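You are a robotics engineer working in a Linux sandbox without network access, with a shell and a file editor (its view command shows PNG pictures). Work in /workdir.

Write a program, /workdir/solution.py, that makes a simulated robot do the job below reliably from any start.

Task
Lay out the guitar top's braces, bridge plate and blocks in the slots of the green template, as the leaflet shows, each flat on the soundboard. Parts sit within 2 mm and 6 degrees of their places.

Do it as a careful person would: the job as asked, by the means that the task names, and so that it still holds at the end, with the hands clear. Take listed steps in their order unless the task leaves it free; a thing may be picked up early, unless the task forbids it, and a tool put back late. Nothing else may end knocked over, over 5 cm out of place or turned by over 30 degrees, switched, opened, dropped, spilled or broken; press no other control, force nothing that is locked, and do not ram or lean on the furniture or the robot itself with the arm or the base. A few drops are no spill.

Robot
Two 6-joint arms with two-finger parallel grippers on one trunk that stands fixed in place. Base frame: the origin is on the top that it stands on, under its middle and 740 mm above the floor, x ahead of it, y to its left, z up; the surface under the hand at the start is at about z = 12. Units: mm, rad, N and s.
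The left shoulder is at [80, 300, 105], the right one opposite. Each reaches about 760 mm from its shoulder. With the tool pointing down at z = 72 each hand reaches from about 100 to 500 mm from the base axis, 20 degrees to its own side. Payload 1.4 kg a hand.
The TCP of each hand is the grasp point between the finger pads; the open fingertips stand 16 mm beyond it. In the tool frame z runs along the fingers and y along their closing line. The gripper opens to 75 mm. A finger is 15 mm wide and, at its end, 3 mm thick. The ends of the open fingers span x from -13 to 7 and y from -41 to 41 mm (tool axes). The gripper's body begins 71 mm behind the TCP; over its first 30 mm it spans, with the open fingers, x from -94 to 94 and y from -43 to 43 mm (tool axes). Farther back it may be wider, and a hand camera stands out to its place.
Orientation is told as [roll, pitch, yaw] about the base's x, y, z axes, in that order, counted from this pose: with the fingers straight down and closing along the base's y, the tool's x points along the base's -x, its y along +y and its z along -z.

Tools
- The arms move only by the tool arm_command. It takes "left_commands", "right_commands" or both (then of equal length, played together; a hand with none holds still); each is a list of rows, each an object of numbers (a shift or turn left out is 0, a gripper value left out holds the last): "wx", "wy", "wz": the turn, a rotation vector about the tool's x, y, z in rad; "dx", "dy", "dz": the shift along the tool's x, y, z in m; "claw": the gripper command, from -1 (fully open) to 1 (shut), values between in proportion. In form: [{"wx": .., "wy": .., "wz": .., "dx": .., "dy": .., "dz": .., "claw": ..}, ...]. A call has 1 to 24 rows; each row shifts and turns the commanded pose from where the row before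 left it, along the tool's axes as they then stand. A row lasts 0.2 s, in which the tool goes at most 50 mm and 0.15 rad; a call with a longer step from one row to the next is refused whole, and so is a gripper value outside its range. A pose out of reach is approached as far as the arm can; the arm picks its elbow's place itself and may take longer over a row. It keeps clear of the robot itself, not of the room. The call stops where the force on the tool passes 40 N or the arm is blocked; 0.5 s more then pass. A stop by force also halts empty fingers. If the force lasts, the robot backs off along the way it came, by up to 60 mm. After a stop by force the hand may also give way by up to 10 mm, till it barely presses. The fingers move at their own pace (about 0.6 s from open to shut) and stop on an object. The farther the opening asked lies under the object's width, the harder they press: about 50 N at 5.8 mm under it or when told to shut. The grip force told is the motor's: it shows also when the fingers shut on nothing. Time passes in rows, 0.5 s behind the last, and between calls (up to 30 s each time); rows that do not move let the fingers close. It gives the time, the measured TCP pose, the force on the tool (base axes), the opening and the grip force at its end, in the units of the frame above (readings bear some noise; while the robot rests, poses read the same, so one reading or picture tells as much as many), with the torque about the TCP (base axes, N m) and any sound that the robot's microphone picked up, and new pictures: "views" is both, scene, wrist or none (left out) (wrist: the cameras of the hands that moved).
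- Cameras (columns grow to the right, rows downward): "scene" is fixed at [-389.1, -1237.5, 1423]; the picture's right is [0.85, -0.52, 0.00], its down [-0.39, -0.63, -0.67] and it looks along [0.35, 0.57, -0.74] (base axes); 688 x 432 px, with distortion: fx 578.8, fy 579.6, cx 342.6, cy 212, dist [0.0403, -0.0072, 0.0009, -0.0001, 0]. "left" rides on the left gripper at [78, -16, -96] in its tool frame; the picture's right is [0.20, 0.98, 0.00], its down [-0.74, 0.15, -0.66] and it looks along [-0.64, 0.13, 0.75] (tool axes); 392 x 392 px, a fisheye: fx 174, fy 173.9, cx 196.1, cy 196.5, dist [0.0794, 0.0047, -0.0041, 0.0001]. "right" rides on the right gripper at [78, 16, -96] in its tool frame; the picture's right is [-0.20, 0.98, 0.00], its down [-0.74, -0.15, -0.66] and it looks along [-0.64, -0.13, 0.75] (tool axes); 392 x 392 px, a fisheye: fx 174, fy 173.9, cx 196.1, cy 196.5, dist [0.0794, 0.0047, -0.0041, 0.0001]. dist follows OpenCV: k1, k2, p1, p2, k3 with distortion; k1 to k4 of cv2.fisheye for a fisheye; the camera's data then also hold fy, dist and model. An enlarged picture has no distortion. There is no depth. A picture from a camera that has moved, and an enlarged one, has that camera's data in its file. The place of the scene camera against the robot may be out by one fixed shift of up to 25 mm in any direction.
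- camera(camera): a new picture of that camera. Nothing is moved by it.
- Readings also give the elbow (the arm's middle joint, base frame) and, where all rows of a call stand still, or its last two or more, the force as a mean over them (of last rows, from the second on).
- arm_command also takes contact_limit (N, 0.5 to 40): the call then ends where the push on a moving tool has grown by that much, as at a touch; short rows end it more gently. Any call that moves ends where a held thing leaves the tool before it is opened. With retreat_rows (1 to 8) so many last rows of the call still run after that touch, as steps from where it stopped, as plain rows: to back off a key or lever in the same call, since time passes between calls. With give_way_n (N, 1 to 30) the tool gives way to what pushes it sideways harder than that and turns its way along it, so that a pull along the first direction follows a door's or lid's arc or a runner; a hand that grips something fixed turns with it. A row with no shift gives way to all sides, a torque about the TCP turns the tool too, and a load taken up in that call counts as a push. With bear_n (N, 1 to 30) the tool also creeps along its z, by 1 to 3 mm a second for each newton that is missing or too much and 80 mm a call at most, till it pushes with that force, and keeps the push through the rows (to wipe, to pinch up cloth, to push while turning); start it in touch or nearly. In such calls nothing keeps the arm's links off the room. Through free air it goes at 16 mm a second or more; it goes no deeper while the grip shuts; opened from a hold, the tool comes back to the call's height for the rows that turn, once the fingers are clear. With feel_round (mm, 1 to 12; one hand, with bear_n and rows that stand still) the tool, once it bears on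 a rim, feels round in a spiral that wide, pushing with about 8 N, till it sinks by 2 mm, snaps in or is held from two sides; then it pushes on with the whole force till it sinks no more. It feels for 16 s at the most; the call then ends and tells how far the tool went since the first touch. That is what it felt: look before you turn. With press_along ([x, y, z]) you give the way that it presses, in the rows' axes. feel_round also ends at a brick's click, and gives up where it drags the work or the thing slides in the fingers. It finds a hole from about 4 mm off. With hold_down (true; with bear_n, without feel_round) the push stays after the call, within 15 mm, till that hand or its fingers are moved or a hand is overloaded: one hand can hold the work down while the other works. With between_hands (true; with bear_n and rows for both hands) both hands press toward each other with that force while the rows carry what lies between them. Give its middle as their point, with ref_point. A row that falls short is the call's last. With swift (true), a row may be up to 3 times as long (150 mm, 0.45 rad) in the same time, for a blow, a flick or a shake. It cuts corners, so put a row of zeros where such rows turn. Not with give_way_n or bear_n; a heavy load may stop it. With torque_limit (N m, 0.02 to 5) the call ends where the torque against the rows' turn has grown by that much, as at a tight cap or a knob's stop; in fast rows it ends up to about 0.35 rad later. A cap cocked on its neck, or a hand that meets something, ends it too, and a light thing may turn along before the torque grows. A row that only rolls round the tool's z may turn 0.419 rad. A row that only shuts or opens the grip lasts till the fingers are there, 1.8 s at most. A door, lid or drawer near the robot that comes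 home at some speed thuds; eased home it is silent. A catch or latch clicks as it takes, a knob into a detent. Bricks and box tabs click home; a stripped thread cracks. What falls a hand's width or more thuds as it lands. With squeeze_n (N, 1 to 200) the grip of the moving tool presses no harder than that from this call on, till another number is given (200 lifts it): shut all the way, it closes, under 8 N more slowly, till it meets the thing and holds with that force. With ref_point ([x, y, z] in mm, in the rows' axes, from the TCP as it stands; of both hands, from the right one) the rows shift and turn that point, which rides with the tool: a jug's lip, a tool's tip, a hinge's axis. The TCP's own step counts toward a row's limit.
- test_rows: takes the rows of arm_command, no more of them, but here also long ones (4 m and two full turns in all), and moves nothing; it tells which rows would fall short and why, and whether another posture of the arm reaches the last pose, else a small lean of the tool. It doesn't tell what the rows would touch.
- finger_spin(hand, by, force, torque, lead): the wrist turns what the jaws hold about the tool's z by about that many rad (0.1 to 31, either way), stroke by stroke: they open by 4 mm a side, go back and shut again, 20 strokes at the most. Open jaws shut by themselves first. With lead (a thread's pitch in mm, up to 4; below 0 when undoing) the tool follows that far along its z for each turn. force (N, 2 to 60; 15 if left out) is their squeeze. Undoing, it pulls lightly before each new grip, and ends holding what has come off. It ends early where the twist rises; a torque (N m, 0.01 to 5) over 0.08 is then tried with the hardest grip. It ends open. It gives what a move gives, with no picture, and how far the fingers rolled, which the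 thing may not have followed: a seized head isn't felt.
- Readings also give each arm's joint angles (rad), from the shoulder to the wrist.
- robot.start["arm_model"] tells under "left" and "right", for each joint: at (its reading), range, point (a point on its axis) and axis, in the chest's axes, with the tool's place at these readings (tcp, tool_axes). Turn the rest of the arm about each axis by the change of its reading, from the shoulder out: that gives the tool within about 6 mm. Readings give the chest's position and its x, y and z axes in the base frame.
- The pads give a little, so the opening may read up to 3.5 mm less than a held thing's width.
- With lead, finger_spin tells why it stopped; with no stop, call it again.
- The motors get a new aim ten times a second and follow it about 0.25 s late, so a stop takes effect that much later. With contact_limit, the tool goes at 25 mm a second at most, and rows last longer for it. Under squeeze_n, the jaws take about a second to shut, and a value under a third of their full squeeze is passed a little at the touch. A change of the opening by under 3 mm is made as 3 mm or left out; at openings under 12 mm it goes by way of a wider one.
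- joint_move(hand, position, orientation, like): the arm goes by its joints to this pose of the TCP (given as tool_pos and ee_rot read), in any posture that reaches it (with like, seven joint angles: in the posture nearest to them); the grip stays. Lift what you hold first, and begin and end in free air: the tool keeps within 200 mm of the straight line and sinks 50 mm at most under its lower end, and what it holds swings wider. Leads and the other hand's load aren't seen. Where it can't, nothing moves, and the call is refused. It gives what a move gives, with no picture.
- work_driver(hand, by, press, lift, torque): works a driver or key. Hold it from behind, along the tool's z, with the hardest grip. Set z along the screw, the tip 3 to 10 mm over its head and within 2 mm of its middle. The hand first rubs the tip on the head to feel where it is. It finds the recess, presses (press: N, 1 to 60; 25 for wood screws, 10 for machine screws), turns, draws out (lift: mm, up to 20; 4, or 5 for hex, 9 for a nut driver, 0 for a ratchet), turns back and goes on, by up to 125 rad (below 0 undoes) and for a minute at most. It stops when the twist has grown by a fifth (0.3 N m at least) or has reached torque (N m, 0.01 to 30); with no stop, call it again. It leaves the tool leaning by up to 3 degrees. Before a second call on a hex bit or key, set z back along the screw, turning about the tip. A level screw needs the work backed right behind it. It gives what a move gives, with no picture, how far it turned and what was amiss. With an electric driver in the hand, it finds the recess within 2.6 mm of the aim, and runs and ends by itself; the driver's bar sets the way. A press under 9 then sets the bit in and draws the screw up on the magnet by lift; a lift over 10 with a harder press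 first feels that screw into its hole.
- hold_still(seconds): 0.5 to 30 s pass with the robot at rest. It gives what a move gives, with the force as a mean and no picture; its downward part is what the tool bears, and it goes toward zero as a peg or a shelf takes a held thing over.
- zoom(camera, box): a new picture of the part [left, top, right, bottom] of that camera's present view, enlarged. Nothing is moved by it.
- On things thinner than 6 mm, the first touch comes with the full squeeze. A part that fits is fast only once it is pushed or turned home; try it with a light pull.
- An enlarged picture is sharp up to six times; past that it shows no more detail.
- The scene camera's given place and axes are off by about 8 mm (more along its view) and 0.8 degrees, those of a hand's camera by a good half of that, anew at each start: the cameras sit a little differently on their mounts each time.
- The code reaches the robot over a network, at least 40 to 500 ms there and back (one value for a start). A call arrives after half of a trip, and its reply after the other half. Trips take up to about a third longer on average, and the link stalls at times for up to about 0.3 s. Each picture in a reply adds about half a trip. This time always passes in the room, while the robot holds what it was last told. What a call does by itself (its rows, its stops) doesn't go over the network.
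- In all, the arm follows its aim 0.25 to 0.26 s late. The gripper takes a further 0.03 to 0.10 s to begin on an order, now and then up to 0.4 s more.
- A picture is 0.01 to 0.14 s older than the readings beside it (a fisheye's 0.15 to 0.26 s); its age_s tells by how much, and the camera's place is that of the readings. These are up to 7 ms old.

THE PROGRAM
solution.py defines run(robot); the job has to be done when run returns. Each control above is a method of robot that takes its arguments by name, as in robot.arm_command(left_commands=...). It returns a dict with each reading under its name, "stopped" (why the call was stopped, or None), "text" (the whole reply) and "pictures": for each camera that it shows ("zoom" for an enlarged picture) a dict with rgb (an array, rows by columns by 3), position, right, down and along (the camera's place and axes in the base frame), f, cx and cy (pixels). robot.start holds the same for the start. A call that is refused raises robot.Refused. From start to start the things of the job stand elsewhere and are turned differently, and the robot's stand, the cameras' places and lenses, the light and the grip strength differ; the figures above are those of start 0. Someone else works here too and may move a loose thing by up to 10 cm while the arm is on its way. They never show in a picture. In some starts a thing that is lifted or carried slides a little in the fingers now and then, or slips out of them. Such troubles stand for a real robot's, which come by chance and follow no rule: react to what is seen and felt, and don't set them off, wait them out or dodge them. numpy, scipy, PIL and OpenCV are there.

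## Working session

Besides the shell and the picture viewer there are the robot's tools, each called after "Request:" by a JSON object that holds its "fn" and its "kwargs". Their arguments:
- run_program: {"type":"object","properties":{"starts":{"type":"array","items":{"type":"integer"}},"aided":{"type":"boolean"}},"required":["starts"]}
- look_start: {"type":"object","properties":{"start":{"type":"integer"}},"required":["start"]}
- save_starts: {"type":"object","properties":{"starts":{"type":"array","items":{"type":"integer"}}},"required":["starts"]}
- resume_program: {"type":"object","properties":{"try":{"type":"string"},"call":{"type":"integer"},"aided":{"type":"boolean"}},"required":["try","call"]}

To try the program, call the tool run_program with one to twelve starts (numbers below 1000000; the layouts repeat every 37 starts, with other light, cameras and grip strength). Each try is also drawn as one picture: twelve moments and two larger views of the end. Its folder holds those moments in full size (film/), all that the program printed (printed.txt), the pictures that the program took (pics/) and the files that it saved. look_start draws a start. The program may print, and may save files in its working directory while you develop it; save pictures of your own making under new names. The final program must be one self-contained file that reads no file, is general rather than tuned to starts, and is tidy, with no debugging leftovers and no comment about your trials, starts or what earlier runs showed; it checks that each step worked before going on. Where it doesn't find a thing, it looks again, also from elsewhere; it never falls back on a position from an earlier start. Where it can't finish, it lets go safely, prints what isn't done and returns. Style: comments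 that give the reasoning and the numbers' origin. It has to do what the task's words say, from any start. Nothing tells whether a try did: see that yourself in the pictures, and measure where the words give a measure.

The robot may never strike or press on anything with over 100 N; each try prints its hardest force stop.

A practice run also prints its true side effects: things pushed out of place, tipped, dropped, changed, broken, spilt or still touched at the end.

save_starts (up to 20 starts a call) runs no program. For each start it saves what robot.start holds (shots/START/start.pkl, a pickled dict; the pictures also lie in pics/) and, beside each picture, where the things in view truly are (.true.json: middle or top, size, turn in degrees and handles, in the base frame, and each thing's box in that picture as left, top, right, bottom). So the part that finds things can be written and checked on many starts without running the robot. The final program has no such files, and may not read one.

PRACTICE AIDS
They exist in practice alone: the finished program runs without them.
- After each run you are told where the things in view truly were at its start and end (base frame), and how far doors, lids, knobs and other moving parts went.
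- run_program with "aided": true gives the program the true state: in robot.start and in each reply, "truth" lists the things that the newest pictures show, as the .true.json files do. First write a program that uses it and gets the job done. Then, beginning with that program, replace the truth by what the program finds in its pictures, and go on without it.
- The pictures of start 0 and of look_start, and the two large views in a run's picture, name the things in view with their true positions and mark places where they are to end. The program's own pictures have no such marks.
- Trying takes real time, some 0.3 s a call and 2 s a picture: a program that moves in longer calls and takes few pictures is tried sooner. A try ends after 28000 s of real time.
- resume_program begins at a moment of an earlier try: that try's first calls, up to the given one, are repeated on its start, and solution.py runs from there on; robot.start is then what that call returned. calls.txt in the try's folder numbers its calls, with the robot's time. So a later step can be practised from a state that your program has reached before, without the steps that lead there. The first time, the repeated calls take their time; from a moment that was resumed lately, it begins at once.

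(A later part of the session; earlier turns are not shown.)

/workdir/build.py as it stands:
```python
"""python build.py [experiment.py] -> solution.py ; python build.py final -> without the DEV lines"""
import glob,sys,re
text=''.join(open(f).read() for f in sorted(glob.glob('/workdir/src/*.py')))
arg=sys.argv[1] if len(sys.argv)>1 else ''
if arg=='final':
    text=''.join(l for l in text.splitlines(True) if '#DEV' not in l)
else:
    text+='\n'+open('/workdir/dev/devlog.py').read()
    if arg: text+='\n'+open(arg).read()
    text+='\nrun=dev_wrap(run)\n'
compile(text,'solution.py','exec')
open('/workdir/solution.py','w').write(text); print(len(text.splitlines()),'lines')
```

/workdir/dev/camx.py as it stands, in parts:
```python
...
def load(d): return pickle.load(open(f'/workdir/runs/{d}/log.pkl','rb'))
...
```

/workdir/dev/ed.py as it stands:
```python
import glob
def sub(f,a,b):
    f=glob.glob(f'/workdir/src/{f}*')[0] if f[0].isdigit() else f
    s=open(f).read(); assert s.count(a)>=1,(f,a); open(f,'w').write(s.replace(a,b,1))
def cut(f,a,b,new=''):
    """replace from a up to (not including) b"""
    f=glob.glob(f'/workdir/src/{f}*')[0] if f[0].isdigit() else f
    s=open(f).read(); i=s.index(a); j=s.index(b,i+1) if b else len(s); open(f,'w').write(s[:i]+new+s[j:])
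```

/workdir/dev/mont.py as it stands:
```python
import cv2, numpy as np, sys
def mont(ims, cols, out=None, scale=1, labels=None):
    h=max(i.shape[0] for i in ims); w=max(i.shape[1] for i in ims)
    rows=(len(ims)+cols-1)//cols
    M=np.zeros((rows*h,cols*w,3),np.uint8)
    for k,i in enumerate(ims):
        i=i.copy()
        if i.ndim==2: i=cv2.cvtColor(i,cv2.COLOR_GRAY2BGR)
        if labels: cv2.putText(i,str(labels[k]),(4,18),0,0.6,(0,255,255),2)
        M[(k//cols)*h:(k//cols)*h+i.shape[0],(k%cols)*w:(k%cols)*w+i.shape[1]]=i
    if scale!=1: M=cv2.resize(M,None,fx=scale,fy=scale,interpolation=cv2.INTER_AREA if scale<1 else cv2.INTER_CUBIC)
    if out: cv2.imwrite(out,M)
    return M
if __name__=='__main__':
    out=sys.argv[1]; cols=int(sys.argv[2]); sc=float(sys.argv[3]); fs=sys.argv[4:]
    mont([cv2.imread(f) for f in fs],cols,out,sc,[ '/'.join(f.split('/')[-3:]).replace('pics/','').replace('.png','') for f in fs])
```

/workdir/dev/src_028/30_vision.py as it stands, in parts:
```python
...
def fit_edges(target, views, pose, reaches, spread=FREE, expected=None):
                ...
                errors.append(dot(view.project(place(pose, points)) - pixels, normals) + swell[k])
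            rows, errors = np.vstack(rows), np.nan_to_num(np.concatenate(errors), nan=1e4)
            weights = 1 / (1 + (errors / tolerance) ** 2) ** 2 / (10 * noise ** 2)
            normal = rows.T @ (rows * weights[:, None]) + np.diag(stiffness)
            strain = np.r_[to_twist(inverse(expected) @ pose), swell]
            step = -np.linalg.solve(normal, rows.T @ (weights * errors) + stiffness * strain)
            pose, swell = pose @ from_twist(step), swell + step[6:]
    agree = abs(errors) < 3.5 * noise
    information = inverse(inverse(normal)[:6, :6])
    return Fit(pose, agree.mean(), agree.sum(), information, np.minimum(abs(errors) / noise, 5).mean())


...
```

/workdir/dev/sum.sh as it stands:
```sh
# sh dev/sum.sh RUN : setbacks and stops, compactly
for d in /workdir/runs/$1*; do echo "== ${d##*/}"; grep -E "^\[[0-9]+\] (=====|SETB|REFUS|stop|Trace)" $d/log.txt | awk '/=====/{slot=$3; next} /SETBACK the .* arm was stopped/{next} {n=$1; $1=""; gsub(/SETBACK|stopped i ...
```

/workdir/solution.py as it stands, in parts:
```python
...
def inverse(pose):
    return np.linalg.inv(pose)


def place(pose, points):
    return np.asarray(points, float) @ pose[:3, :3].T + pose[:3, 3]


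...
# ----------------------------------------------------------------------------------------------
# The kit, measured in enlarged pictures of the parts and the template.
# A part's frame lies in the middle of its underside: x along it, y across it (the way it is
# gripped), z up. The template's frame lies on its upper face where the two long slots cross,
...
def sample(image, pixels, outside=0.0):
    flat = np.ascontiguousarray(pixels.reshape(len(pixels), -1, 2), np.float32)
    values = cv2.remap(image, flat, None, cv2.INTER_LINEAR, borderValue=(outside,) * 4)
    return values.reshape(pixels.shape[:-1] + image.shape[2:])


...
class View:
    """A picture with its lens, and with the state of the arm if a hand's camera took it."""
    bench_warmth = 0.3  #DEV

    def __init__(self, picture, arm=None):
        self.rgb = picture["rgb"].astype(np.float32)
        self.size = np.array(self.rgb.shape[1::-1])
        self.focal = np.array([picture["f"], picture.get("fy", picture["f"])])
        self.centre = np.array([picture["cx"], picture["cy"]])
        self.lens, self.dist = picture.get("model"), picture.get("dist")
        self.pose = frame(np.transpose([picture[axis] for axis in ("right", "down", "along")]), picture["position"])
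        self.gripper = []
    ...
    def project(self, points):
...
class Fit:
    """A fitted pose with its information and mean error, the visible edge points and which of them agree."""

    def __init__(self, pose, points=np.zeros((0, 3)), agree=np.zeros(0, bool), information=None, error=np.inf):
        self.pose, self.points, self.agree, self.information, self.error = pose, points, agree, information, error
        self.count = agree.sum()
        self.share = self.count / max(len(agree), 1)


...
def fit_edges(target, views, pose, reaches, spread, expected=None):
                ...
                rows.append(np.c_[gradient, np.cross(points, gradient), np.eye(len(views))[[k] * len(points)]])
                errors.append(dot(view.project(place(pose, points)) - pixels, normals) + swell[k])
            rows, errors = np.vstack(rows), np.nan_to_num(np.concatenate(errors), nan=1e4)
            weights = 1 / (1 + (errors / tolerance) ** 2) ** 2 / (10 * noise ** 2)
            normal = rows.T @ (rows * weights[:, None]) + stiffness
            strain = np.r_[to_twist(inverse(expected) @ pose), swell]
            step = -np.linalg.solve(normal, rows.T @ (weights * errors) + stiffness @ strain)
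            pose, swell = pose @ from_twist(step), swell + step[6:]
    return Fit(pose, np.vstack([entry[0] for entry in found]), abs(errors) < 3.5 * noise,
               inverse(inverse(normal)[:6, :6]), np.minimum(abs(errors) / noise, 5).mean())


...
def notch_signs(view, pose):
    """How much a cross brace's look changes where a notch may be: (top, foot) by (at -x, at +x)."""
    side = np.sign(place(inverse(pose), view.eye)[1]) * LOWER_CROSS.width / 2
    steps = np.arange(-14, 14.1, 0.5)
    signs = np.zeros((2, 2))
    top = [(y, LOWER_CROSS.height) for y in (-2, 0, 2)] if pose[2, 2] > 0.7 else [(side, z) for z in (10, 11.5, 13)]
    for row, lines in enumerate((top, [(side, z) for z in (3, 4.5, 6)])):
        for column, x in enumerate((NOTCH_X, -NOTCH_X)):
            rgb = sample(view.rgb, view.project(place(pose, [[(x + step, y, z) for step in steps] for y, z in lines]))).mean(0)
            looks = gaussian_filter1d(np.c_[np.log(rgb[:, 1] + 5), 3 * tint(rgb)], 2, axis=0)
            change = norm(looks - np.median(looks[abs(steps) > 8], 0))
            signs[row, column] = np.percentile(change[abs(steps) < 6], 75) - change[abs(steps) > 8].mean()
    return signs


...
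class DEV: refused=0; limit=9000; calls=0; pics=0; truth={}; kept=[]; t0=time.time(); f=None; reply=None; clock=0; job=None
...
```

```bash
cd /workdir; grep -n "agree\|\.points" dev/lib.py dev/devlog.py | cut -c1-200; ls shots/0 | head; python - <<'E'
import json,glob
f=sorted(glob.glob('/workdir/shots/0/**/*scene*.true.json',recursive=True))[0]
d=json.load(open(f))
for t in (d if isinstance(d,list) else d.get('things',d)):
    print(str(t)[:170])
E
```

```text
pics
start.pkl
{'name': 'lower cross brace', 'centre': [360.0, 31.0, 8.0], 'size': [280.0, 8.0, 16.0], 'yaw': 10.0, 'tilt': 0, 'foot_top_z': [0.0, 16.0], 'box': [297, 160, 344, 192]}
{'name': 'upper cross brace', 'centre': [383.0, -484.0, 8.0], 'size': [280.0, 8.0, 16.0], 'yaw': 4.0, 'tilt': 0, 'foot_top_z': [0.0, 16.0], 'box': [389, 247, 461, 294]}
{'name': 'transverse bar', 'centre': [336.0, -28.0, 8.0], 'size': [190.0, 12.0, 16.0], 'yaw': -1.0, 'tilt': 0, 'foot_top_z': [0.0, 16.0], 'box': [307, 186, 318, 195]}
{'name': 'flat brace', 'centre': [279.0, 106.0, 8.0], 'size': [140.0, 15.0, 6.0], 'yaw': 6.0, 'tilt': 4, 'foot_top_z': [0.0, 17.0], 'box': [281, 157, 315, 176]}
{'name': 'long tone bar', 'centre': [294.0, -541.0, 7.0], 'size': [170.0, 7.0, 14.0], 'yaw': 0.0, 'tilt': 0, 'foot_top_z': [0.0, 14.0], 'box': [389, 282, 437, 311]}
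{'name': 'short tone bar', 'centre': [60.0, -453.0, 7.0], 'size': [130.0, 7.0, 14.0], 'yaw': -139.0, 'tilt': 0, 'foot_top_z': [0.0, 14.0], 'box': [319, 292, 335, 332]}
{'name': 'long finger brace', 'centre': [89.0, -130.0, 6.0], 'size': [58.0, 7.0, 12.0], 'yaw': -116.0, 'tilt': 0, 'foot_top_z': [0.0, 12.0], 'box': [281, 226, 284, 241]}
{'name': 'short finger brace', 'centre': [122.0, 50.0, 6.0], 'size': [40.0, 7.0, 12.0], 'yaw': -14.0, 'tilt': 0, 'foot_top_z': [0.0, 12.0], 'box': [260, 191, 272, 197]}
{'name': 'long finger brace', 'centre': [210.0, -604.0, 6.0], 'size': [58.0, 7.0, 12.0], 'yaw': 117.0, 'tilt': 0, 'foot_top_z': [0.0, 12.0], 'box': [393, 320, 413, 333]}
{'name': 'short finger brace', 'centre': [150.0, -464.0, 6.0], 'size': [40.0, 7.0, 12.0], 'yaw': 140.0, 'tilt': 0, 'foot_top_z': [0.0, 12.0], 'box': [350, 297, 364, 302]}
{'name': 'bridge plate', 'centre': [421.0, -596.0, 10.0], 'size': [34.0, 112.0, 4.0], 'yaw': 3.0, 'tilt': 0, 'foot_top_z': [8.0, 12.0], 'box': [449, 273, 478, 301]}
{'name': 'neck block', 'centre': [268.0, 189.0, 29.0], 'size': [26.0, 56.0, 58.0], 'yaw': 120.0, 'tilt': 0, 'foot_top_z': [0.0, 58.0], 'box': [276, 138, 291, 161]}
{'name': 'end block', 'centre': [473.0, 115.0, 33.0], 'size': [15.0, 56.0, 66.0], 'yaw': 24.0, 'tilt': 0, 'foot_top_z': [0.0, 66.0], 'box': [336, 129, 351, 139]}
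{'name': 'pickup cover', 'centre': [429.0, 340.0, 12.0], 'size': [95.0, 53.0, 23.0], 'yaw': -95.0, 'tilt': 0, 'foot_top_z': [0.0, 23.0], 'box': [292, 105, 314, 126]}
{'name': 'maple spacer', 'centre': [359.0, 285.0, 5.0], 'size': [60.0, 5.0, 9.0], 'yaw': -87.0, 'tilt': 0, 'foot_top_z': [0.0, 9.0], 'box': [289, 126, 298, 136]}
{'name': 'pole piece', 'centre': [299.0, 315.0, 19.0], 'size': [10.0, 9.0, 21.0], 'yaw': -90.0, 'tilt': 0, 'foot_top_z': [8.0, 29.0]}
```

```bash
cd /workdir; PYTHONPATH=dev python - <<'E'
from ed import *
sub('20','''# The kit, measured in enlarged pictures of the parts and the template.
''','''# The kit. The parts' overall sizes are the nominal ones; their tapers and notches, and the
# template's outline and slots, are measured in enlarged pictures.
''')
sub('30','''    """A fitted pose with its information and mean error, the visible edge points and which of them agree."""

    def __init__(self, pose, points=np.zeros((0, 3)), agree=np.zeros(0, bool), information=None, error=np.inf):
        self.pose, self.points, self.agree, self.information, self.error = pose, points, agree, information, error
''','''    """A fitted pose with its information and mean error, and the count and share of edge points that agree."""

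    def __init__(self, pose, agree=np.zeros(0, bool), information=None, error=np.inf):
        self.pose, self.information, self.error = pose, information, error
''')
sub('30','''    return Fit(pose, np.vstack([entry[0] for entry in found]), abs(errors) < 3.5 * noise,
               inverse(inverse(normal)[:6, :6]), np.minimum(abs(errors) / noise, 5).mean())
''','''    information = inverse(inverse(normal)[:6, :6])
    return Fit(pose, abs(errors) < 3.5 * noise, information, np.minimum(abs(errors) / noise, 5).mean())
''')
sub('35','''            rgb = sample(view.rgb, view.project(place(pose, [[(x + step, y, z) for step in steps] for y, z in lines]))).mean(0)
''','''            points = place(pose, [[(x + step, y, z) for step in steps] for y, z in lines])
            rgb = sample(view.rgb, view.project(points)).mean(0)
''')
sub('30','''    bench_warmth = 0.3  #DEV
''','')
sub('40','''    bench_warmth = 0.3  #DEV
''','')
E
python build.py final; awk 'length($0)>120{print NR": "$0}' solution.py; grep -n -i "trial\|start [0-9]\|earlier\|debug\|log(\|keep(\|truth\|open(" solution.py | cut -c1-140; grep -n "Fit(" solution.py; rm -rf dev/src_049; cp -r src dev/src_049; python build.py
```

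```text
2500 lines
608:            shade = np.log(cv2.GaussianBlur(view.rgb, (0, 0), 1.2) + 10)
718:    return np.log(rgb + 5) @ np.array([-0.65, 1, -0.35], np.float32)
723:    return np.log(rgb + 5) @ np.array([1, 0, -1], np.float32)
905:            looks = gaussian_filter1d(np.c_[np.log(rgb[:, 1] + 5), 3 * tint(rgb)], 2, axis=0)
1398:        cost = (3 * norm(ways - toward) + 3 * abs(np.log(spans / distance))
549:            return Fit(pose)
566:    return Fit(pose, abs(errors) < 3.5 * noise, information, np.minimum(abs(errors) / noise, 5).mean())
2642 lines
```

Request:
{"fn": "run_program", "kwargs": {"starts": [73,75,76,77,78,79,80,81,97,101,105,108]}}

```text
start 73: the program ran to its end; ended at 2159 s after 1133 calls; force stops 0; side effects: none; picture: runs/049_start73/film.png
truly, at the start (base frame, mm): lower cross brace middle [370.0, -172.0, 8.0], turned -12.0 degrees; upper cross brace middle [345.0, -707.0, 8.0], turned -1.0 degrees; transverse bar middle [126.0, -144.0, 8.0], turned -77.0 degrees; flat brace middle [281.0, -106.0, 11.0], turned -5.0 degrees; long tone bar middle [301.0, -743.0, 7.0], turned -5.0 degrees; short tone bar middle [87.0, -640.0, 7.0], turned 121.0 degrees; long finger brace middle [428.0, -28.0, 6.0], turned 76.0 degrees; short finger brace middle [362.0, -17.0, 6.0], turned 141.0 degrees; long finger brace middle [351.0, -894.0, 6.0], turned -107.0 degrees; short finger brace middle [164.0, -612.0, 6.0], turned -3.0 degrees; bridge plate middle [419.0, -797.0, 10.0], turned 0.0 degrees; neck block middle [608.0, -162.0, 29.0], turned 172.0 degrees; end block middle [479.0, -35.0, 33.0], turned 27.0 degrees; maple spacer middle [359.0, 185.0, 5.0], turned -93.0 degrees; pole piece middle [299.0, 195.0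, 19.0], turned -90.0 degrees; leaflet middle [588.0, 330.0, 133.0], turned -90.0 degrees
truly, at the end (base frame, mm): lower cross brace middle [382.0, -458.0, 23.0], turned -45.0 degrees; upper cross brace middle [326.0, -458.0, 23.0], turned -135.0 degrees; transverse bar middle [353.0, -316.0, 23.0], turned 180.0 degrees; flat brace middle [354.0, -293.0, 18.0], turned 0.0 degrees; long tone bar middle [342.0, -555.0, 22.0], turned 20.0 degrees; short tone bar middle [384.0, -582.0, 22.0], turned -160.0 degrees; long finger brace middle [441.0, -462.0, 21.0], turned 45.0 degrees; short finger brace middle [241.0, -501.0, 21.0], turned 134.0 degrees; long finger brace middle [268.0, -462.0, 21.0], turned 135.0 degrees; short finger brace middle [467.0, -501.0, 21.0], turned 45.0 degrees; bridge plate middle [354.0, -489.0, 17.0], turned -91.0 degrees; neck block middle [354.0, -267.0, 44.0], turned -90.0 degrees; end block middle [354.0, -638.0, 48.0], turned 90.0 degrees; wound coil middle [394.0, 495.0, 6.0], turned -86.0 degrees
All parts sit in their slots.

start 75: the program ran to its end; ended at 1975 s after 1048 calls; force stops 0; side effects: none; picture: runs/049_start75/film.png
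truly, at the start (base frame, mm): lower cross brace middle [538.0, 294.0, 8.0], turned -48.0 degrees; upper cross brace middle [162.0, -18.0, 8.0], turned -45.0 degrees; transverse bar middle [712.0, 381.0, 8.0], turned 140.0 degrees; flat brace middle [526.0, 373.0, 3.0], turned -49.0 degrees; long tone bar middle [246.0, 316.0, 7.0], turned -123.0 degrees; short tone bar middle [210.0, -239.0, 7.0], turned -121.0 degrees; long finger brace middle [651.0, 332.0, 6.0], turned -120.0 degrees; short finger brace middle [422.0, 593.0, 6.0], turned -108.0 degrees; short finger brace middle [337.0, -205.0, 6.0], turned -65.0 degrees; bridge plate middle [160.0, -155.0, 10.0], turned -39.0 degrees; neck block middle [310.0, 539.0, 29.0], turned 148.0 degrees; end block middle [714.0, 284.0, 33.0], turned -31.0 degrees; leaflet middle [538.0, -52.0, 133.0], turned -133.0 degrees; pole piece middle [657.0, 581.0, 19.0], turned -135.0 degrees; pole piece middle [689.0, 549.0, 19.0], turned -135.0 degrees; maple spacer middle [738.0, 513.0, 5.0], turned -132.0 degrees
truly, at the end (base frame, mm): lower cross brace middle [371.0, 113.0, 23.0], turned -90.0 degrees; upper cross brace middle [330.0, 153.0, 23.0], turned -180.0 degrees; transverse bar middle [451.0, 233.0, 23.0], turned 135.0 degrees; flat brace middle [467.0, 250.0, 18.0], turned -45.0 degrees; long tone bar middle [274.0, 73.0, 22.0], turned 155.0 degrees; short tone bar middle [285.0, 24.0, 22.0], turned -25.0 degrees; long finger brace middle [286.0, 191.0, 21.0], turned -89.0 degrees; short finger brace middle [240.0, 182.0, 21.0], turned 90.0 degrees; long finger brace middle [409.0, 69.0, 21.0], turned 180.0 degrees; short finger brace middle [400.0, 23.0, 21.0], turned -180.0 degrees; bridge plate middle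 [329.0, 110.0, 17.0], turned -135.0 degrees; neck block middle [486.0, 268.0, 44.0], turned 45.0 degrees; end block middle [223.0, 6.0, 48.0], turned -135.0 degrees
All parts sit in their slots.

start 76: the program ran to its end; ended at 2180 s after 1142 calls; force stops 1, the hardest at 40 N; side effects: none; picture: runs/049_start76/film.png
truly, at the start (base frame, mm): lower cross brace middle [164.0, -158.0, 8.0], turned -9.0 degrees; upper cross brace middle [416.0, -629.0, 8.0], turned -5.0 degrees; transverse bar middle [234.0, 5.0, 8.0], turned -16.0 degrees; flat brace middle [160.0, -66.0, 10.0], turned -13.0 degrees; long tone bar middle [140.0, -847.0, 7.0], turned -15.0 degrees; short tone bar middle [124.0, -650.0, 7.0], turned 172.0 degrees; long finger brace middle [589.0, -58.0, 6.0], turned 36.0 degrees; short finger brace middle [465.0, -71.0, 6.0], turned -32.0 degrees; long finger brace middle [46.0, -459.0, 6.0], turned -73.0 degrees; short finger brace middle [503.0, -712.0, 6.0], turned -98.0 degrees; bridge plate middle [375.0, -750.0, 10.0], turned 3.0 degrees; neck block middle [349.0, -96.0, 29.0], turned 0.0 degrees; end block middle [391.0, -14.0, 33.0], turned -2.0 degrees; pickup cover middle [379.0, 190.0, 12.0], turned -95.0 degrees; leaflet middle [538.0, 380.0, 133.0], turned -90.0 degrees; maple spacer middle [309.0, 235.0, 5.0], turned -93.0 degrees
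truly, at the end (base frame, mm): lower cross brace middle [333.0, -409.0, 23.0], turned -45.0 degrees; upper cross brace middle [275.0, -409.0, 23.0], turned -135.0 degrees; transverse bar middle [303.0, -266.0, 23.0], turned 0.0 degrees; flat brace middle [303.0, -243.0, 18.0], turned 0.0 degrees; long tone bar middle [291.0, -505.0, 22.0], turned 20.0 degrees; short tone bar middle [333.0, -532.0, 22.0], turned -160.0 degrees; long finger brace middle [217.0, -412.0, 21.0], turned 135.0 degrees; short finger brace middle [417.0, -451.0, 21.0], turned 44.0 degrees; long finger brace middle [391.0, -412.0, 21.0], turned -135.0 degrees; short finger brace middle [191.0, -451.0, 21.0], turned -45.0 degrees; bridge plate middle [304.0, -439.0, 17.0], turned -90.0 degrees; neck block middle [304.0, -216.0, 44.0], turned -90.0 degrees; end block middle [304.0, -588.0, 48.0], turned -90.0 degrees; pickup base plate middle [204.0, 545.0, 18.0], turned -90.0 degrees; bar magnet middle [197.0, 380.0, 5.0], turned -86.0 degrees; pole piece middle [249.0, 205.0, 19.0], turned -90.0 degrees
All parts sit in their slots.

start 77: the program ran to its end; ended at 1952 s after 1027 calls; force stops 0; side effects: none; picture: runs/049_start77/film.png
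truly, at the start (base frame, mm): lower cross brace middle [376.0, -2.0, 8.0], turned -1.0 degrees; upper cross brace middle [567.0, -654.0, 8.0], turned 71.0 degrees; transverse bar middle [428.0, 38.0, 8.0], turned -1.0 degrees; flat brace middle [196.0, 43.0, 3.0], turned -13.0 degrees; long tone bar middle [242.0, -703.0, 7.0], turned 92.0 degrees; short tone bar middle [321.0, -512.0, 7.0], turned 169.0 degrees; long finger brace middle [115.0, -159.0, 6.0], turned -91.0 degrees; short finger brace middle [195.0, 165.0, 6.0], turned 172.0 degrees; long finger brace middle [173.0, -311.0, 6.0], turned 58.0 degrees; short finger brace middle [288.0, -743.0, 6.0], turned 173.0 degrees; bridge plate middle [419.0, -597.0, 10.0], turned 0.0 degrees; neck block middle [281.0, 192.0, 29.0], turned 26.0 degrees; end block middle [416.0, 128.0, 33.0], turned -41.0 degrees; pickup cover middle [429.0, 340.0, 12.0], turned -95.0 degrees; maple spacer middle [359.0, 285.0, 5.0], turned -87.0 degrees; pole piece middle [299.0, 315.0, 19.0], turned -90.0 degrees
truly, at the end (base frame, mm): lower cross brace middle [382.0, -258.0, 23.0], turned -45.0 degrees; upper cross brace middle [325.0, -259.0, 23.0], turned -135.0 degrees; transverse bar middle [354.0, -116.0, 23.0], turned 0.0 degrees; flat brace middle [353.0, -93.0, 18.0], turned 180.0 degrees; long tone bar middle [341.0, -355.0, 22.0], turned -160.0 degrees; short tone bar middle [384.0, -382.0, 22.0], turned -160.0 degrees; long finger brace middle [441.0, -262.0, 21.0], turned 45.0 degrees; short finger brace middle [466.0, -302.0, 21.0], turned -135.0 degrees; bridge plate middle [354.0, -289.0, 17.0], turned -91.0 degrees; neck block middle [354.0, -67.0, 44.0], turned 90.0 degrees; end block middle [354.0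, -439.0, 48.0], turned -90.0 degrees; bar magnet middle [247.0, 530.0, 5.0], turned -86.0 degrees; maple spacer middle [359.0, 385.0, 5.0], turned -93.0 degrees; maple spacer middle [359.0, 285.0, 5.0], turned -87.0 degrees; wound coil middle [334.0, 695.0, 6.0], turned -94.0 degrees; pickup cover middle [429.0, 340.0, 12.0], turned -95.0 degrees
All parts sit in their slots.

start 78: the program ran to its end; ended at 2116 s after 1001 calls; force stops 0; side effects: none; picture: runs/049_start78/film.png
truly, at the start (base frame, mm): lower cross brace middle [260.0, 55.0, 8.0], turned -13.0 degrees; upper cross brace middle [40.0, -531.0, 8.0], turned 102.0 degrees; transverse bar middle [475.0, 121.0, 8.0], turned 3.0 degrees; flat brace middle [160.0, 154.0, 7.0], turned 12.0 degrees; long tone bar middle [430.0, -649.0, 7.0], turned -99.0 degrees; short tone bar middle [163.0, -464.0, 7.0], turned 115.0 degrees; long finger brace middle [507.0, 254.0, 6.0], turned 115.0 degrees; short finger brace middle [174.0, 207.0, 6.0], turned -130.0 degrees; long finger brace middle [265.0, -690.0, 6.0], turned -145.0 degrees; short finger brace middle [385.0, -453.0, 6.0], turned 51.0 degrees; bridge plate middle [369.0, -547.0, 10.0], turned 0.0 degrees; neck block middle [60.0, 84.0, 29.0], turned 0.0 degrees; end block middle [347.0, 237.0, 33.0], turned -17.0 degrees; pickup cover middle [379.0, 390.0, 12.0], turned -95.0 degrees; maple spacer middle [309.0, 335.0, 5.0], turned -87.0 degrees; pole piece middle [249.0, 325.0, 19.0], turned -90.0 degrees
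truly, at the end (base frame, mm): lower cross brace middle [332.0, -208.0, 23.0], turned -45.0 degrees; upper cross brace middle [275.0, -208.0, 23.0], turned -135.0 degrees; transverse bar middle [305.0, -66.0, 23.0], turned 0.0 degrees; flat brace middle [303.0, -43.0, 18.0], turned 180.0 degrees; long tone bar middle [292.0, -306.0, 22.0], turned 20.0 degrees; short tone bar middle [333.0, -332.0, 22.0], turned -160.0 degrees; long finger brace middle [390.0, -212.0, 21.0], turned -135.0 degrees; short finger brace middle [191.0, -252.0, 21.0], turned -45.0 degrees; long finger brace middle [218.0, -213.0, 21.0], turned 135.0 degrees; short finger brace middle [417.0, -251.0, 21.0], turned 45.0 degrees; bridge plate middle [304.0, -239.0, 17.0], turned -90.0 degrees; neck block middle [304.0, -18.0, 44.0], turned -90.0 degrees; end block middle [304.0, -388.0, 48.0], turned -90.0 degrees; pole piece middle [204.0, 445.0, 19.0], turned -90.0 degrees; pole piece middle [204.0, 405.0, 19.0], turned -90.0 degrees; pole piece middle [204.0, 365.0, 19.0], turned -90.0 degrees
All parts sit in their slots.

start 79: the program ran to its end; ended at 1963 s after 1031 calls; force stops 0; side effects: none; picture: runs/049_start79/film.png
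truly, at the start (base frame, mm): lower cross brace middle [123.0, -135.0, 8.0], turned 13.0 degrees; upper cross brace middle [174.0, -453.0, 8.0], turned 86.0 degrees; transverse bar middle [377.0, -103.0, 8.0], turned 5.0 degrees; flat brace middle [251.0, -51.0, 3.0], turned -6.0 degrees; long tone bar middle [411.0, -860.0, 7.0], turned 21.0 degrees; short tone bar middle [321.0, -573.0, 7.0], turned 6.0 degrees; long finger brace middle [129.0, -48.0, 6.0], turned -94.0 degrees; short finger brace middle [284.0, 83.0, 6.0], turned 111.0 degrees; long finger brace middle [332.0, -735.0, 6.0], turned -50.0 degrees; short finger brace middle [323.0, -618.0, 6.0], turned 151.0 degrees; bridge plate middle [419.0, -697.0, 10.0], turned 0.0 degrees; neck block middle [212.0, 97.0, 29.0], turned -123.0 degrees; end block middle [509.0, -22.0, 33.0], turned 2.0 degrees; pickup cover middle [429.0, 240.0, 12.0], turned -95.0 degrees; maple spacer middle [359.0, 285.0, 5.0], turned -93.0 degrees; pole piece middle [299.0, 295.0, 19.0], turned -90.0 degrees
truly, at the end (base frame, mm): lower cross brace middle [382.0, -358.0, 23.0], turned -45.0 degrees; upper cross brace middle [326.0, -359.0, 23.0], turned -135.0 degrees; transverse bar middle [353.0, -216.0, 23.0], turned 0.0 degrees; flat brace middle [354.0, -193.0, 18.0], turned 0.0 degrees; long tone bar middle [342.0, -455.0, 22.0], turned 20.0 degrees; short tone bar middle [385.0, -482.0, 22.0], turned 20.0 degrees; long finger brace middle [267.0, -362.0, 21.0], turned 135.0 degrees; short finger brace middle [242.0, -402.0, 21.0], turned -45.0 degrees; long finger brace middle [441.0, -363.0, 21.0], turned 45.0 degrees; short finger brace middle [466.0, -402.0, 21.0], turned -135.0 degrees; bridge plate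 middle [354.0, -389.0, 17.0], turned -90.0 degrees; neck block middle [354.0, -168.0, 44.0], turned 90.0 degrees; end block middle [354.0, -538.0, 48.0], turned -90.0 degrees
All parts sit in their slots.

start 80: the program ran to its end; ended at 1687 s after 914 calls; force stops 0; side effects: none; picture: runs/049_start80/film.png
truly, at the start (base frame, mm): lower cross brace middle [322.0, 1.0, 8.0], turned 2.0 degrees; upper cross brace middle [521.0, -644.0, 8.0], turned 80.0 degrees; transverse bar middle [334.0, 47.0, 8.0], turned 4.0 degrees; flat brace middle [184.0, 98.0, 8.0], turned 5.0 degrees; long tone bar middle [297.0, -568.0, 7.0], turned -99.0 degrees; short tone bar middle [103.0, -533.0, 7.0], turned -72.0 degrees; long finger brace middle [177.0, 184.0, 6.0], turned 125.0 degrees; short finger brace middle [376.0, 155.0, 6.0], turned 80.0 degrees; long finger brace middle [136.0, -421.0, 6.0], turned -47.0 degrees; short finger brace middle [457.0, -691.0, 6.0], turned 106.0 degrees; bridge plate middle [419.0, -597.0, 10.0], turned 0.0 degrees; neck block middle [551.0, 49.0, 29.0], turned -61.0 degrees; end block middle [286.0, 166.0, 33.0], turned -4.0 degrees; pickup cover middle [429.0, 340.0, 12.0], turned -95.0 degrees; maple spacer middle [359.0, 285.0, 5.0], turned -87.0 degrees; pole piece middle [299.0, 315.0, 19.0], turned -90.0 degrees
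truly, at the end (base frame, mm): lower cross brace middle [382.0, -258.0, 23.0], turned -45.0 degrees; upper cross brace middle [325.0, -259.0, 23.0], turned -135.0 degrees; transverse bar middle [353.0, -116.0, 23.0], turned 0.0 degrees; flat brace middle [353.0, -93.0, 18.0], turned 0.0 degrees; long tone bar middle [341.0, -356.0, 22.0], turned 20.0 degrees; short tone bar middle [384.0, -382.0, 22.0], turned 20.0 degrees; long finger brace middle [440.0, -263.0, 21.0], turned 45.0 degrees; short finger brace middle [467.0, -301.0, 21.0], turned -135.0 degrees; bridge plate middle [354.0, -289.0, 17.0], turned -90.0 degrees; neck block middle [354.0, -67.0, 44.0], turned -90.0 degrees; end block middle [354.0, -438.0, 48.0], turned -90.0 degrees; bar magnet middle [247.0, 530.0, 5.0], turned -86.0 degrees; pickup base plate middle [254.0, 695.0, 18.0], turned -90.0 degrees; maple spacer middle [359.0, 385.0, 5.0], turned -93.0 degrees; maple spacer middle [359.0, 285.0, 5.0], turned -87.0 degrees; wound coil middle [334.0, 695.0, 6.0], turned -94.0 degrees
All parts sit in their slots.

start 81: the program ran to its end; ended at 1988 s after 995 calls; force stops 0; side effects: none; picture: runs/049_start81/film.png
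truly, at the start (base frame, mm): lower cross brace middle [256.0, -82.0, 8.0], turned -3.0 degrees; upper cross brace middle [95.0, -588.0, 8.0], turned 90.0 degrees; transverse bar middle [190.0, 73.0, 8.0], turned -19.0 degrees; flat brace middle [343.0, -33.0, 3.0], turned 1.0 degrees; long tone bar middle [371.0, -672.0, 7.0], turned 82.0 degrees; short tone bar middle [285.0, -739.0, 7.0], turned 89.0 degrees; long finger brace middle [640.0, -62.0, 6.0], turned -63.0 degrees; short finger brace middle [297.0, -117.0, 6.0], turned 13.0 degrees; long finger brace middle [100.0, -788.0, 6.0], turned 107.0 degrees; short finger brace middle [48.0, -604.0, 6.0], turned -165.0 degrees; bridge plate middle [419.0, -697.0, 10.0], turned 0.0 degrees; neck block middle [508.0, 110.0, 29.0], turned 103.0 degrees; end block middle [466.0, 28.0, 33.0], turned -36.0 degrees; pickup cover middle [429.0, 240.0, 12.0], turned -95.0 degrees; maple spacer middle [359.0, 285.0, 5.0], turned -93.0 degrees; pole piece middle [299.0, 295.0, 19.0], turned -90.0 degrees
truly, at the end (base frame, mm): lower cross brace middle [382.0, -358.0, 23.0], turned -45.0 degrees; upper cross brace middle [325.0, -359.0, 23.0], turned -135.0 degrees; transverse bar middle [353.0, -216.0, 23.0], turned 0.0 degrees; flat brace middle [353.0, -193.0, 18.0], turned 180.0 degrees; long tone bar middle [341.0, -455.0, 22.0], turned -160.0 degrees; short tone bar middle [385.0, -482.0, 22.0], turned -160.0 degrees; long finger brace middle [440.0, -362.0, 21.0], turned 44.0 degrees; short finger brace middle [467.0, -401.0, 21.0], turned 45.0 degrees; long finger brace middle [268.0, -363.0, 21.0], turned 135.0 degrees; short finger brace middle [242.0, -401.0, 21.0], turned -45.0 degrees; bridge plate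 middle [354.0, -389.0, 17.0], turned -90.0 degrees; neck block middle [354.0, -167.0, 44.0], turned 90.0 degrees; end block middle [354.0, -539.0, 48.0], turned -90.0 degrees; bar magnet middle [247.0, 430.0, 5.0], turned -86.0 degrees; pickup base plate middle [254.0, 595.0, 18.0], turned -90.0 degrees; pole piece middle [254.0, 295.0, 19.0], turned -90.0 degrees
All parts sit in their slots.

start 97: the program ran to its end; ended at 2332 s after 1129 calls; force stops 0; side effects: none; picture: runs/049_start97/film.png
truly, at the start (base frame, mm): lower cross brace middle [300.0, -97.0, 8.0], turned 178.0 degrees; upper cross brace middle [286.0, -618.0, 8.0], turned 1.0 degrees; transverse bar middle [122.0, 54.0, 8.0], turned 105.0 degrees; flat brace middle [292.0, -56.0, 3.0], turned 3.0 degrees; long tone bar middle [86.0, -680.0, 7.0], turned 18.0 degrees; short tone bar middle [276.0, -816.0, 7.0], turned 33.0 degrees; long finger brace middle [144.0, -188.0, 6.0], turned -94.0 degrees; short finger brace middle [480.0, -43.0, 6.0], turned 75.0 degrees; long finger brace middle [617.0, -694.0, 6.0], turned -112.0 degrees; bridge plate middle [419.0, -697.0, 10.0], turned 0.0 degrees; neck block middle [271.0, 46.0, 29.0], turned 63.0 degrees; end block middle [496.0, 50.0, 33.0], turned -47.0 degrees; pickup cover middle [429.0, 240.0, 12.0], turned -95.0 degrees; maple spacer middle [359.0, 285.0, 5.0], turned -93.0 degrees; pole piece middle [299.0, 295.0, 19.0], turned -90.0 degrees; pole piece middle [299.0, 255.0, 19.0], turned -90.0 degrees
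truly, at the end (base frame, mm): lower cross brace middle [382.0, -358.0, 23.0], turned -45.0 degrees; upper cross brace middle [325.0, -359.0, 23.0], turned -135.0 degrees; long tone bar middle [341.0, -455.0, 22.0], turned -160.0 degrees; short tone bar middle [384.0, -482.0, 22.0], turned -160.0 degrees; long finger brace middle [441.0, -362.0, 21.0], turned 45.0 degrees; short finger brace middle [467.0, -401.0, 21.0], turned 45.0 degrees; long finger brace middle [267.0, -362.0, 21.0], turned -45.0 degrees; short finger brace middle [241.0, -401.0, 21.0], turned -45.0 degrees; bridge plate middle [354.0, -389.0, 17.0], turned -91.0 degrees; end block middle [354.0, -539.0, 48.0], turned -90.0 degrees; pole piece middle [254.0, 295.0, 19.0], turned -90.0 degrees; pole piece middle [254.0, 255.0, 19.0], turned -90.0 degrees; pole piece middle [299.0, 295.0, 19.0], turned -90.0 degrees; pole piece middle [299.0, 255.0, 19.0], turned -90.0 degrees; pole piece middle [254.0, 215.0, 19.0], turned -90.0 degrees; maple spacer middle [359.0, 285.0, 5.0], turned -93.0 degrees
All parts sit in their slots.

start 101: the program ran to its end; ended at 2805 s after 1210 calls; force stops 0; side effects: none; picture: runs/049_start101/film.png
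truly, at the start (base frame, mm): lower cross brace middle [524.0, 36.0, 8.0], turned -95.0 degrees; upper cross brace middle [91.0, -755.0, 8.0], turned -70.0 degrees; transverse bar middle [110.0, 125.0, 8.0], turned -163.0 degrees; flat brace middle [242.0, -76.0, 3.0], turned 8.0 degrees; long tone bar middle [364.0, -859.0, 7.0], turned 10.0 degrees; short tone bar middle [247.0, -614.0, 7.0], turned 175.0 degrees; short finger brace middle [287.0, -4.0, 8.0], turned 52.0 degrees; long finger brace middle [508.0, -817.0, 6.0], turned 139.0 degrees; short finger brace middle [159.0, -428.0, 6.0], turned 23.0 degrees; bridge plate middle [419.0, -697.0, 10.0], turned 0.0 degrees; neck block middle [412.0, 110.0, 29.0], turned -104.0 degrees; end block middle [389.0, -63.0, 33.0], turned -33.0 degrees; pickup cover middle [429.0, 240.0, 12.0], turned -95.0 degrees; maple spacer middle [359.0, 285.0, 5.0], turned -93.0 degrees; pole piece middle [299.0, 295.0, 19.0], turned -90.0 degrees; pole piece middle [299.0, 255.0, 19.0], turned -90.0 degrees
truly, at the end (base frame, mm): lower cross brace middle [382.0, -358.0, 23.0], turned -45.0 degrees; upper cross brace middle [325.0, -358.0, 23.0], turned -135.0 degrees; transverse bar middle [353.0, -216.0, 23.0], turned -180.0 degrees; flat brace middle [353.0, -193.0, 18.0], turned 180.0 degrees; long tone bar middle [341.0, -455.0, 22.0], turned -160.0 degrees; short tone bar middle [384.0, -482.0, 22.0], turned -160.0 degrees; long finger brace middle [440.0, -362.0, 21.0], turned -135.0 degrees; short finger brace middle [241.0, -401.0, 21.0], turned -45.0 degrees; long finger brace middle [267.0, -362.0, 21.0], turned -44.0 degrees; short finger brace middle [467.0, -401.0, 21.0], turned -135.0 degrees; bridge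 plate middle [354.0, -390.0, 17.0], turned -90.0 degrees; neck block middle [354.0, -167.0, 44.0], turned -90.0 degrees; end block middle [354.0, -539.0, 48.0], turned -90.0 degrees; bar magnet middle [247.0, 430.0, 5.0], turned -86.0 degrees; pickup base plate middle [254.0, 595.0, 18.0], turned -90.0 degrees; wound coil middle [334.0, 595.0, 6.0], turned -94.0 degrees
All parts sit in their slots.

start 105: the program ran to its end; ended at 2056 s after 997 calls; force stops 0; side effects: none; picture: runs/049_start105/film.png
truly, at the start (base frame, mm): lower cross brace middle [428.0, 189.0, 8.0], turned -1.0 degrees; upper cross brace middle [350.0, -314.0, 8.0], turned 2.0 degrees; transverse bar middle [322.0, 250.0, 8.0], turned 0.0 degrees; flat brace middle [279.0, 290.0, 11.0], turned 0.0 degrees; long tone bar middle [239.0, -531.0, 7.0], turned 168.0 degrees; short tone bar middle [210.0, -389.0, 7.0], turned 32.0 degrees; long finger brace middle [123.0, 180.0, 6.0], turned -94.0 degrees; short finger brace middle [407.0, 289.0, 6.0], turned -179.0 degrees; long finger brace middle [310.0, -388.0, 6.0], turned 112.0 degrees; short finger brace middle [468.0, -426.0, 6.0], turned 53.0 degrees; bridge plate middle [419.0, -397.0, 10.0], turned 0.0 degrees; neck block middle [83.0, 66.0, 29.0], turned -88.0 degrees; end block middle [358.0, 346.0, 33.0], turned -40.0 degrees; maple spacer middle [359.0, 485.0, 5.0], turned -87.0 degrees; pole piece middle [299.0, 475.0, 19.0], turned -90.0 degrees; pole piece middle [254.0, 475.0, 19.0], turned -90.0 degrees
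truly, at the end (base frame, mm): lower cross brace middle [382.0, -58.0, 23.0], turned -45.0 degrees; upper cross brace middle [325.0, -59.0, 23.0], turned -135.0 degrees; transverse bar middle [354.0, 84.0, 23.0], turned 0.0 degrees; flat brace middle [353.0, 107.0, 18.0], turned 0.0 degrees; long tone bar middle [341.0, -155.0, 22.0], turned -160.0 degrees; short tone bar middle [384.0, -182.0, 22.0], turned 20.0 degrees; long finger brace middle [441.0, -62.0, 21.0], turned 45.0 degrees; short finger brace middle [242.0, -101.0, 21.0], turned 135.0 degrees; long finger brace middle [268.0, -63.0, 21.0], turned -45.0 degrees; short finger brace middle [467.0, -101.0, 21.0], turned 45.0 degrees; bridge plate middle [354.0, -89.0, 17.0], turned -90.0 degrees; neck block middle [354.0, 132.0, 44.0], turned -90.0 degrees; end block middle [354.0, -237.0, 48.0], turned 90.0 degrees; pole piece middle [254.0, 475.0, 19.0], turned -90.0 degrees; pole piece middle [299.0, 475.0, 19.0], turned -90.0 degrees; maple spacer middle [359.0, 485.0, 5.0], turned -87.0 degrees
All parts sit in their slots.

start 108: the program ran to its end; ended at 1933 s after 1042 calls; force stops 0; side effects: none; picture: runs/049_start108/film.png
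truly, at the start (base frame, mm): lower cross brace middle [344.0, 6.0, 8.0], turned -3.0 degrees; upper cross brace middle [226.0, -494.0, 8.0], turned -177.0 degrees; transverse bar middle [307.0, 44.0, 8.0], turned 1.0 degrees; flat brace middle [219.0, 91.0, 10.0], turned 3.0 degrees; long tone bar middle [305.0, -536.0, 7.0], turned -7.0 degrees; short tone bar middle [188.0, -745.0, 7.0], turned -18.0 degrees; long finger brace middle [239.0, 206.0, 6.0], turned -144.0 degrees; short finger brace middle [482.0, 219.0, 6.0], turned 37.0 degrees; long finger brace middle [260.0, -605.0, 6.0], turned -79.0 degrees; short finger brace middle [379.0, -687.0, 6.0], turned 89.0 degrees; bridge plate middle [424.0, -597.0, 10.0], turned 0.0 degrees; neck block middle [633.0, 14.0, 29.0], turned 92.0 degrees; end block middle [383.0, 104.0, 33.0], turned -12.0 degrees; pickup cover middle [429.0, 340.0, 12.0], turned -95.0 degrees; maple spacer middle [359.0, 285.0, 5.0], turned -87.0 degrees; pole piece middle [299.0, 315.0, 19.0], turned -90.0 degrees
truly, at the end (base frame, mm): lower cross brace middle [383.0, -259.0, 23.0], turned -45.0 degrees; upper cross brace middle [326.0, -259.0, 23.0], turned -135.0 degrees; transverse bar middle [355.0, -116.0, 23.0], turned 0.0 degrees; flat brace middle [354.0, -93.0, 18.0], turned 0.0 degrees; long tone bar middle [341.0, -355.0, 22.0], turned 20.0 degrees; short tone bar middle [384.0, -383.0, 22.0], turned 20.0 degrees; long finger brace middle [268.0, -263.0, 21.0], turned 135.0 degrees; short finger brace middle [241.0, -302.0, 21.0], turned -45.0 degrees; long finger brace middle [440.0, -263.0, 21.0], turned 45.0 degrees; short finger brace middle [467.0, -301.0, 21.0], turned -135.0 degrees; bridge plate middle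 [354.0, -289.0, 17.0], turned -90.0 degrees; neck block middle [354.0, -68.0, 44.0], turned 90.0 degrees; end block middle [354.0, -438.0, 48.0], turned -90.0 degrees; maple spacer middle [359.0, 385.0, 5.0], turned -93.0 degrees; pickup base plate middle [254.0, 695.0, 18.0], turned -90.0 degrees; maple spacer middle [359.0, 285.0, 5.0], turned -87.0 degrees
All parts sit in their slots.
```

```bash
cd /workdir; sh dev/sum.sh 049 | cut -c1-600; grep -n -B12 -A6 " stop " runs/049_start76/log.txt | cut -c1-200
```

```text
== 049_start101
[195]0: stop part has left
== 049_start105
[392]4:  long finger is not where it was
== 049_start108
[670]7:  short finger is not where it was
== 049_start73
[263]1:  no way to move bridge plate x4
== 049_start75

== 049_start76
[498]5: stop  (right): force on tool passed its limit at 40 N (the readings a; [672]7:  fingers missed short finger; [721]7:  short finger did not come down on bench
== 049_start77

== 049_start78
[165]0:  fingers missed flat
== 049_start79
[187]0:  something lies under fingers beside flat
== 049_start80

== 049_start81
[146]0:  something lies under fingers beside flat
== 049_start97
[511]5:  short finger is not where it was
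382-[478] track short finger brace 0.96 50 [0.9 2.8 -1.1 0. -0.1 -0. ] z -1.1
383-[479] glide off [-1.9 -1. 1.2] dq [-4. -12. 19. -11. 2. -2.] F [-0.25 0.3 2.01]
384-[479] box [161.01 138.43 225.43 202.9 ] [-0.21 -0.35 0.17 0.04]
385-[480] track short finger brace 0.97 39 [0.2 -1.2 -1.3 0. -0. 0. ] z -2.37
386-[481] glide off [-2. 1.4 -0.5] dq [-0. -16. 32. -14. 1. -4.] F [-7.8 7.1 -0.7]
387-[482] glide off [-2.1 1.4 0.1] dq [-0. -13. 23. -6. -0. -5.] F [1.5 -0.5 0.4]
388-[483] glide off [-2.8 0.4 -1.4] dq [-3. -14. 30. -14. 1. -0.] F [7.3 -5.9 3.9]
389-[484] glide off [-2.5 0.8 -0.2] dq [-2. -13. 25. -9. 1. -1.] F [4.5 -3.6 2.7]
390-[485] glide off [-2.7 1. 0.9] dq [-2. -15. 25. -6. 1. -1.] F [5.4 -4.1 4.6]
391-[485] floor at -1.33 part -2.37 [0.] rise 1.04 planned -2.35 True
392-[486] glide off [-2.6 1.1 -0.9] dq [-1. -15. 31. -12. -0. -1.] F [-5. 3.4 -0.7]
393-[497] STOPPED stopped in row 1 (right hand): the force on the tool passed its limit at 40 N (the readings are from after the stop); the commanded pose is now the measured one
394:[498] stop stopped in row 1 (right hand): the force on the tool passed its limit at 40 N (the readings are from after the stop); the commanded pose is now the measured one
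395-[498] SETBACK the right arm was stopped: stopped in row 1 (right hand): the force on the tool passed its limit at 40 N (the readings are from after the stop); the commanded pose is now the measure
396-[499] glide off [1. -0.5 5.1] dq [1. -4. -10. 5. -3. -0.] F [-8.4 5.9 -1.5]
397-[501] ===== 5 short finger brace [456.1 -61.8 0.3 -0.5 -0.4 -32.3]
398-[502] CHECKPOINT
399-[502] plan direct short finger brace 0.87 right [3.8 0. 23.6 180. -20. 180. ]
400-[506] settle [1.32 -0.93 -1.69 0.37 0.81 0.27]
```

```bash
cd /workdir; sed -n 370,381p runs/049_start76/log.txt | cut -c1-200; sed -n 400,425p runs/049_start76/log.txt | cut -c1-200; ls runs/049_start76 | head; cat dev/t40.py; grep -n "^ *4[89][0-9]" runs/049_start76/calls.txt | cut -c1-200 | head -20
```

```text
[462] glide off [-0.2 -0.9 0.8] dq [-4. 0. -2. 3. 3. 3.] F [-1.2 0.6 -0.6]
[465] box [154.65 47.45 238.18 119.3 ] [-0.3 -1.08 0.3 -0.47]
[467] sight right 0.83 253 [-2.19 -1.54 -0.65 0.44 0.03 0.23]
[468] box [149.91 43.03 251.46 132.08] [-0.34 -1.14 0.41 -0.39]
[470] sight right 0.83 471 [-1.1 -3.52 -3.88 0.11 -0.6 -0.06]
[470] track long finger brace 0.95 74 [0.6 -0.7 -0.3 -0.2 0.2 -0. ] z 14.68
[470] INSPECT long finger brace 2 [0.7 0.8 0.4]
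[470] ===== 5 short finger brace [494. -711.1 -0.1 -0.2 0.1 -98.3]
[471] CHECKPOINT
[471] plan relay short finger brace inf 5.83 right False 3.12 [-4.3 -2.5 19.4 -163.8 -9.6 -12.8] 7.0 [290. -710. 0. 0. 0. -135.9]
[477] settle [1.5 -2.47 -1.69 0.45 0.06 0.07]
[477] box [165.89 119.43 231.65 184.43] [-0.18 -0.47 0.22 -0.07]
[506] settle [1.32 -0.93 -1.69 0.37 0.81 0.27]
[508] settle [-0.32 0.57 0.07 -0.13 0. -0.09]
[508] box [159.89 117.63 224.45 181.18] [-0.22 -0.48 0.17 -0.09]
[509] track short finger brace 0.98 51 [1.5 0.8 0.7 0.5 0.2 0.3] z 1.03
[510] glide off [1.6 1.3 2.2] dq [1. 4. -14. 7. -3. -3.] F [-0.59 0.2 1.95]
[510] box [157.65 135.02 222.05 199.29] [-0.23 -0.37 0.15 0.02]
[511] track short finger brace 1.0 37 [-1. -1.1 -0.7 0.1 0. -0. ] z 0.29
[512] glide off [2.2 0.7 1.2] dq [-1. 4. -11. 2. 0. 1.] F [0.3 1. 1.9]
[513] glide off [2.3 0.8 1.6] dq [-1. 3. -12. 3. 0. -1.] F [2.3 0.6 1.9]
[514] glide off [2.4 0.7 2.1] dq [-2. 3. -14. 5. 0. -0.] F [-0.6 1.4 1.5]
[515] glide off [1.3 -0. 1.6] dq [-2. -1. -5. 1. 2. 2.] F [3.6 4.4 5.8]
[516] glide off [1.2 0.1 2.8] dq [-1. 0. -12. 9. 1. 0.] F [-1.3 -1.2 5.1]
[516] floor at 0.63 part 0.3 [0.] rise 0.34 planned 6.25 True
[517] glide off [0.7 0.2 -0.1] dq [-2. 1. -2. -2. 3. 2.] F [0.5 1.6 -2.5]
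[518] shut 5.6 [-0.3 1.1 -0.6 -0.2 -0. -0.1]
[519] box [157.96 138.08 222.37 202.45] [-0.23 -0.35 0.16 0.03]
[520] track short finger brace 1.0 20 [1.5 -0.1 0.1 0.5 0.4 0.2] z 44.97
[523] glide off [3.1 -0.3 2. ] dq [2. 2. -10. -1. 1. -4.] F [-0.6 -0.5 1.6]
[524] settle [-2.75 -1.7 -0.28 0.06 -0.35 -0.24]
[525] box [156.25 140.12 220.66 204.5 ] [-0.24 -0.34 0.15 0.05]
[526] track short finger brace 1.0 20 [-0.5 0. 0.1 0.5 0.2 0.1] z 28.38
[526] sight right 0.82 229 [-1.21 -3.65 -2.62 -0.13 -0.4 0.4 ]
[527] glide off [-0.4 0.4 -1.8] dq [0. 5. -0. 1. 1. 0.] F [5. -4. 0.5]
[528] glide off [-0.3 1.1 -1.8] dq [5. 1. 5. -5. -6. -5.] F [2.7 -1.7 2.4]
[529] glide off [-0.8 0.3 -0.2] dq [3. -2. 3. -0. -7. -5.] F [3.8 -2. 4.6]
[529] rim at 3.32 [2.5 2.8 3.3 0. 0.4 -0.2]
calls.txt
cp
film
film.png
kept.pkl
log.txt
my
pics
printed.txt
solution.py
from lib import *
np.set_printoptions(precision=3)
run=sys.argv[1]; a,b=map(int,sys.argv[2:4])
st=start(int(run.split("start")[1])%37); R=FakeRobot(st); arms={s:Arm(R,s) for s in('left','right')}
for tag,n,side,aim,cmd,q,aims,F,text in kept(run,lambda t,n:t=='send' and a<=n<=b):
    L=arms[side].linkage
    print(n,side,len(aims),'from',L.tool(aim)[:3,3].round(),'to',L.tool(cmd)[:3,3].round(),'got',L.tool(q)[:3,3].round(),'F',F)
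    print('    q',q,'cmd',cmd)
480:480 922.7 s zoom
481:481 924.4 s arm_command
482:482 925.7 s arm_command
483:483 927.1 s arm_command
484:484 928.5 s arm_command
485:485 929.8 s arm_command
486:486 931.2 s arm_command
487:487 932.6 s arm_command
488:488 933.9 s arm_command
489:489 935.3 s arm_command
490:490 936.8 s arm_command
491:491 938.2 s arm_command
492:492 939.6 s arm_command
493:493 940.9 s arm_command
494:494 942.3 s arm_command
495:495 943.7 s arm_command
496:496 945.1 s arm_command
497:497 945.9 s arm_command
498:498 947.1 s arm_command
499:499 948.5 s arm_command
```

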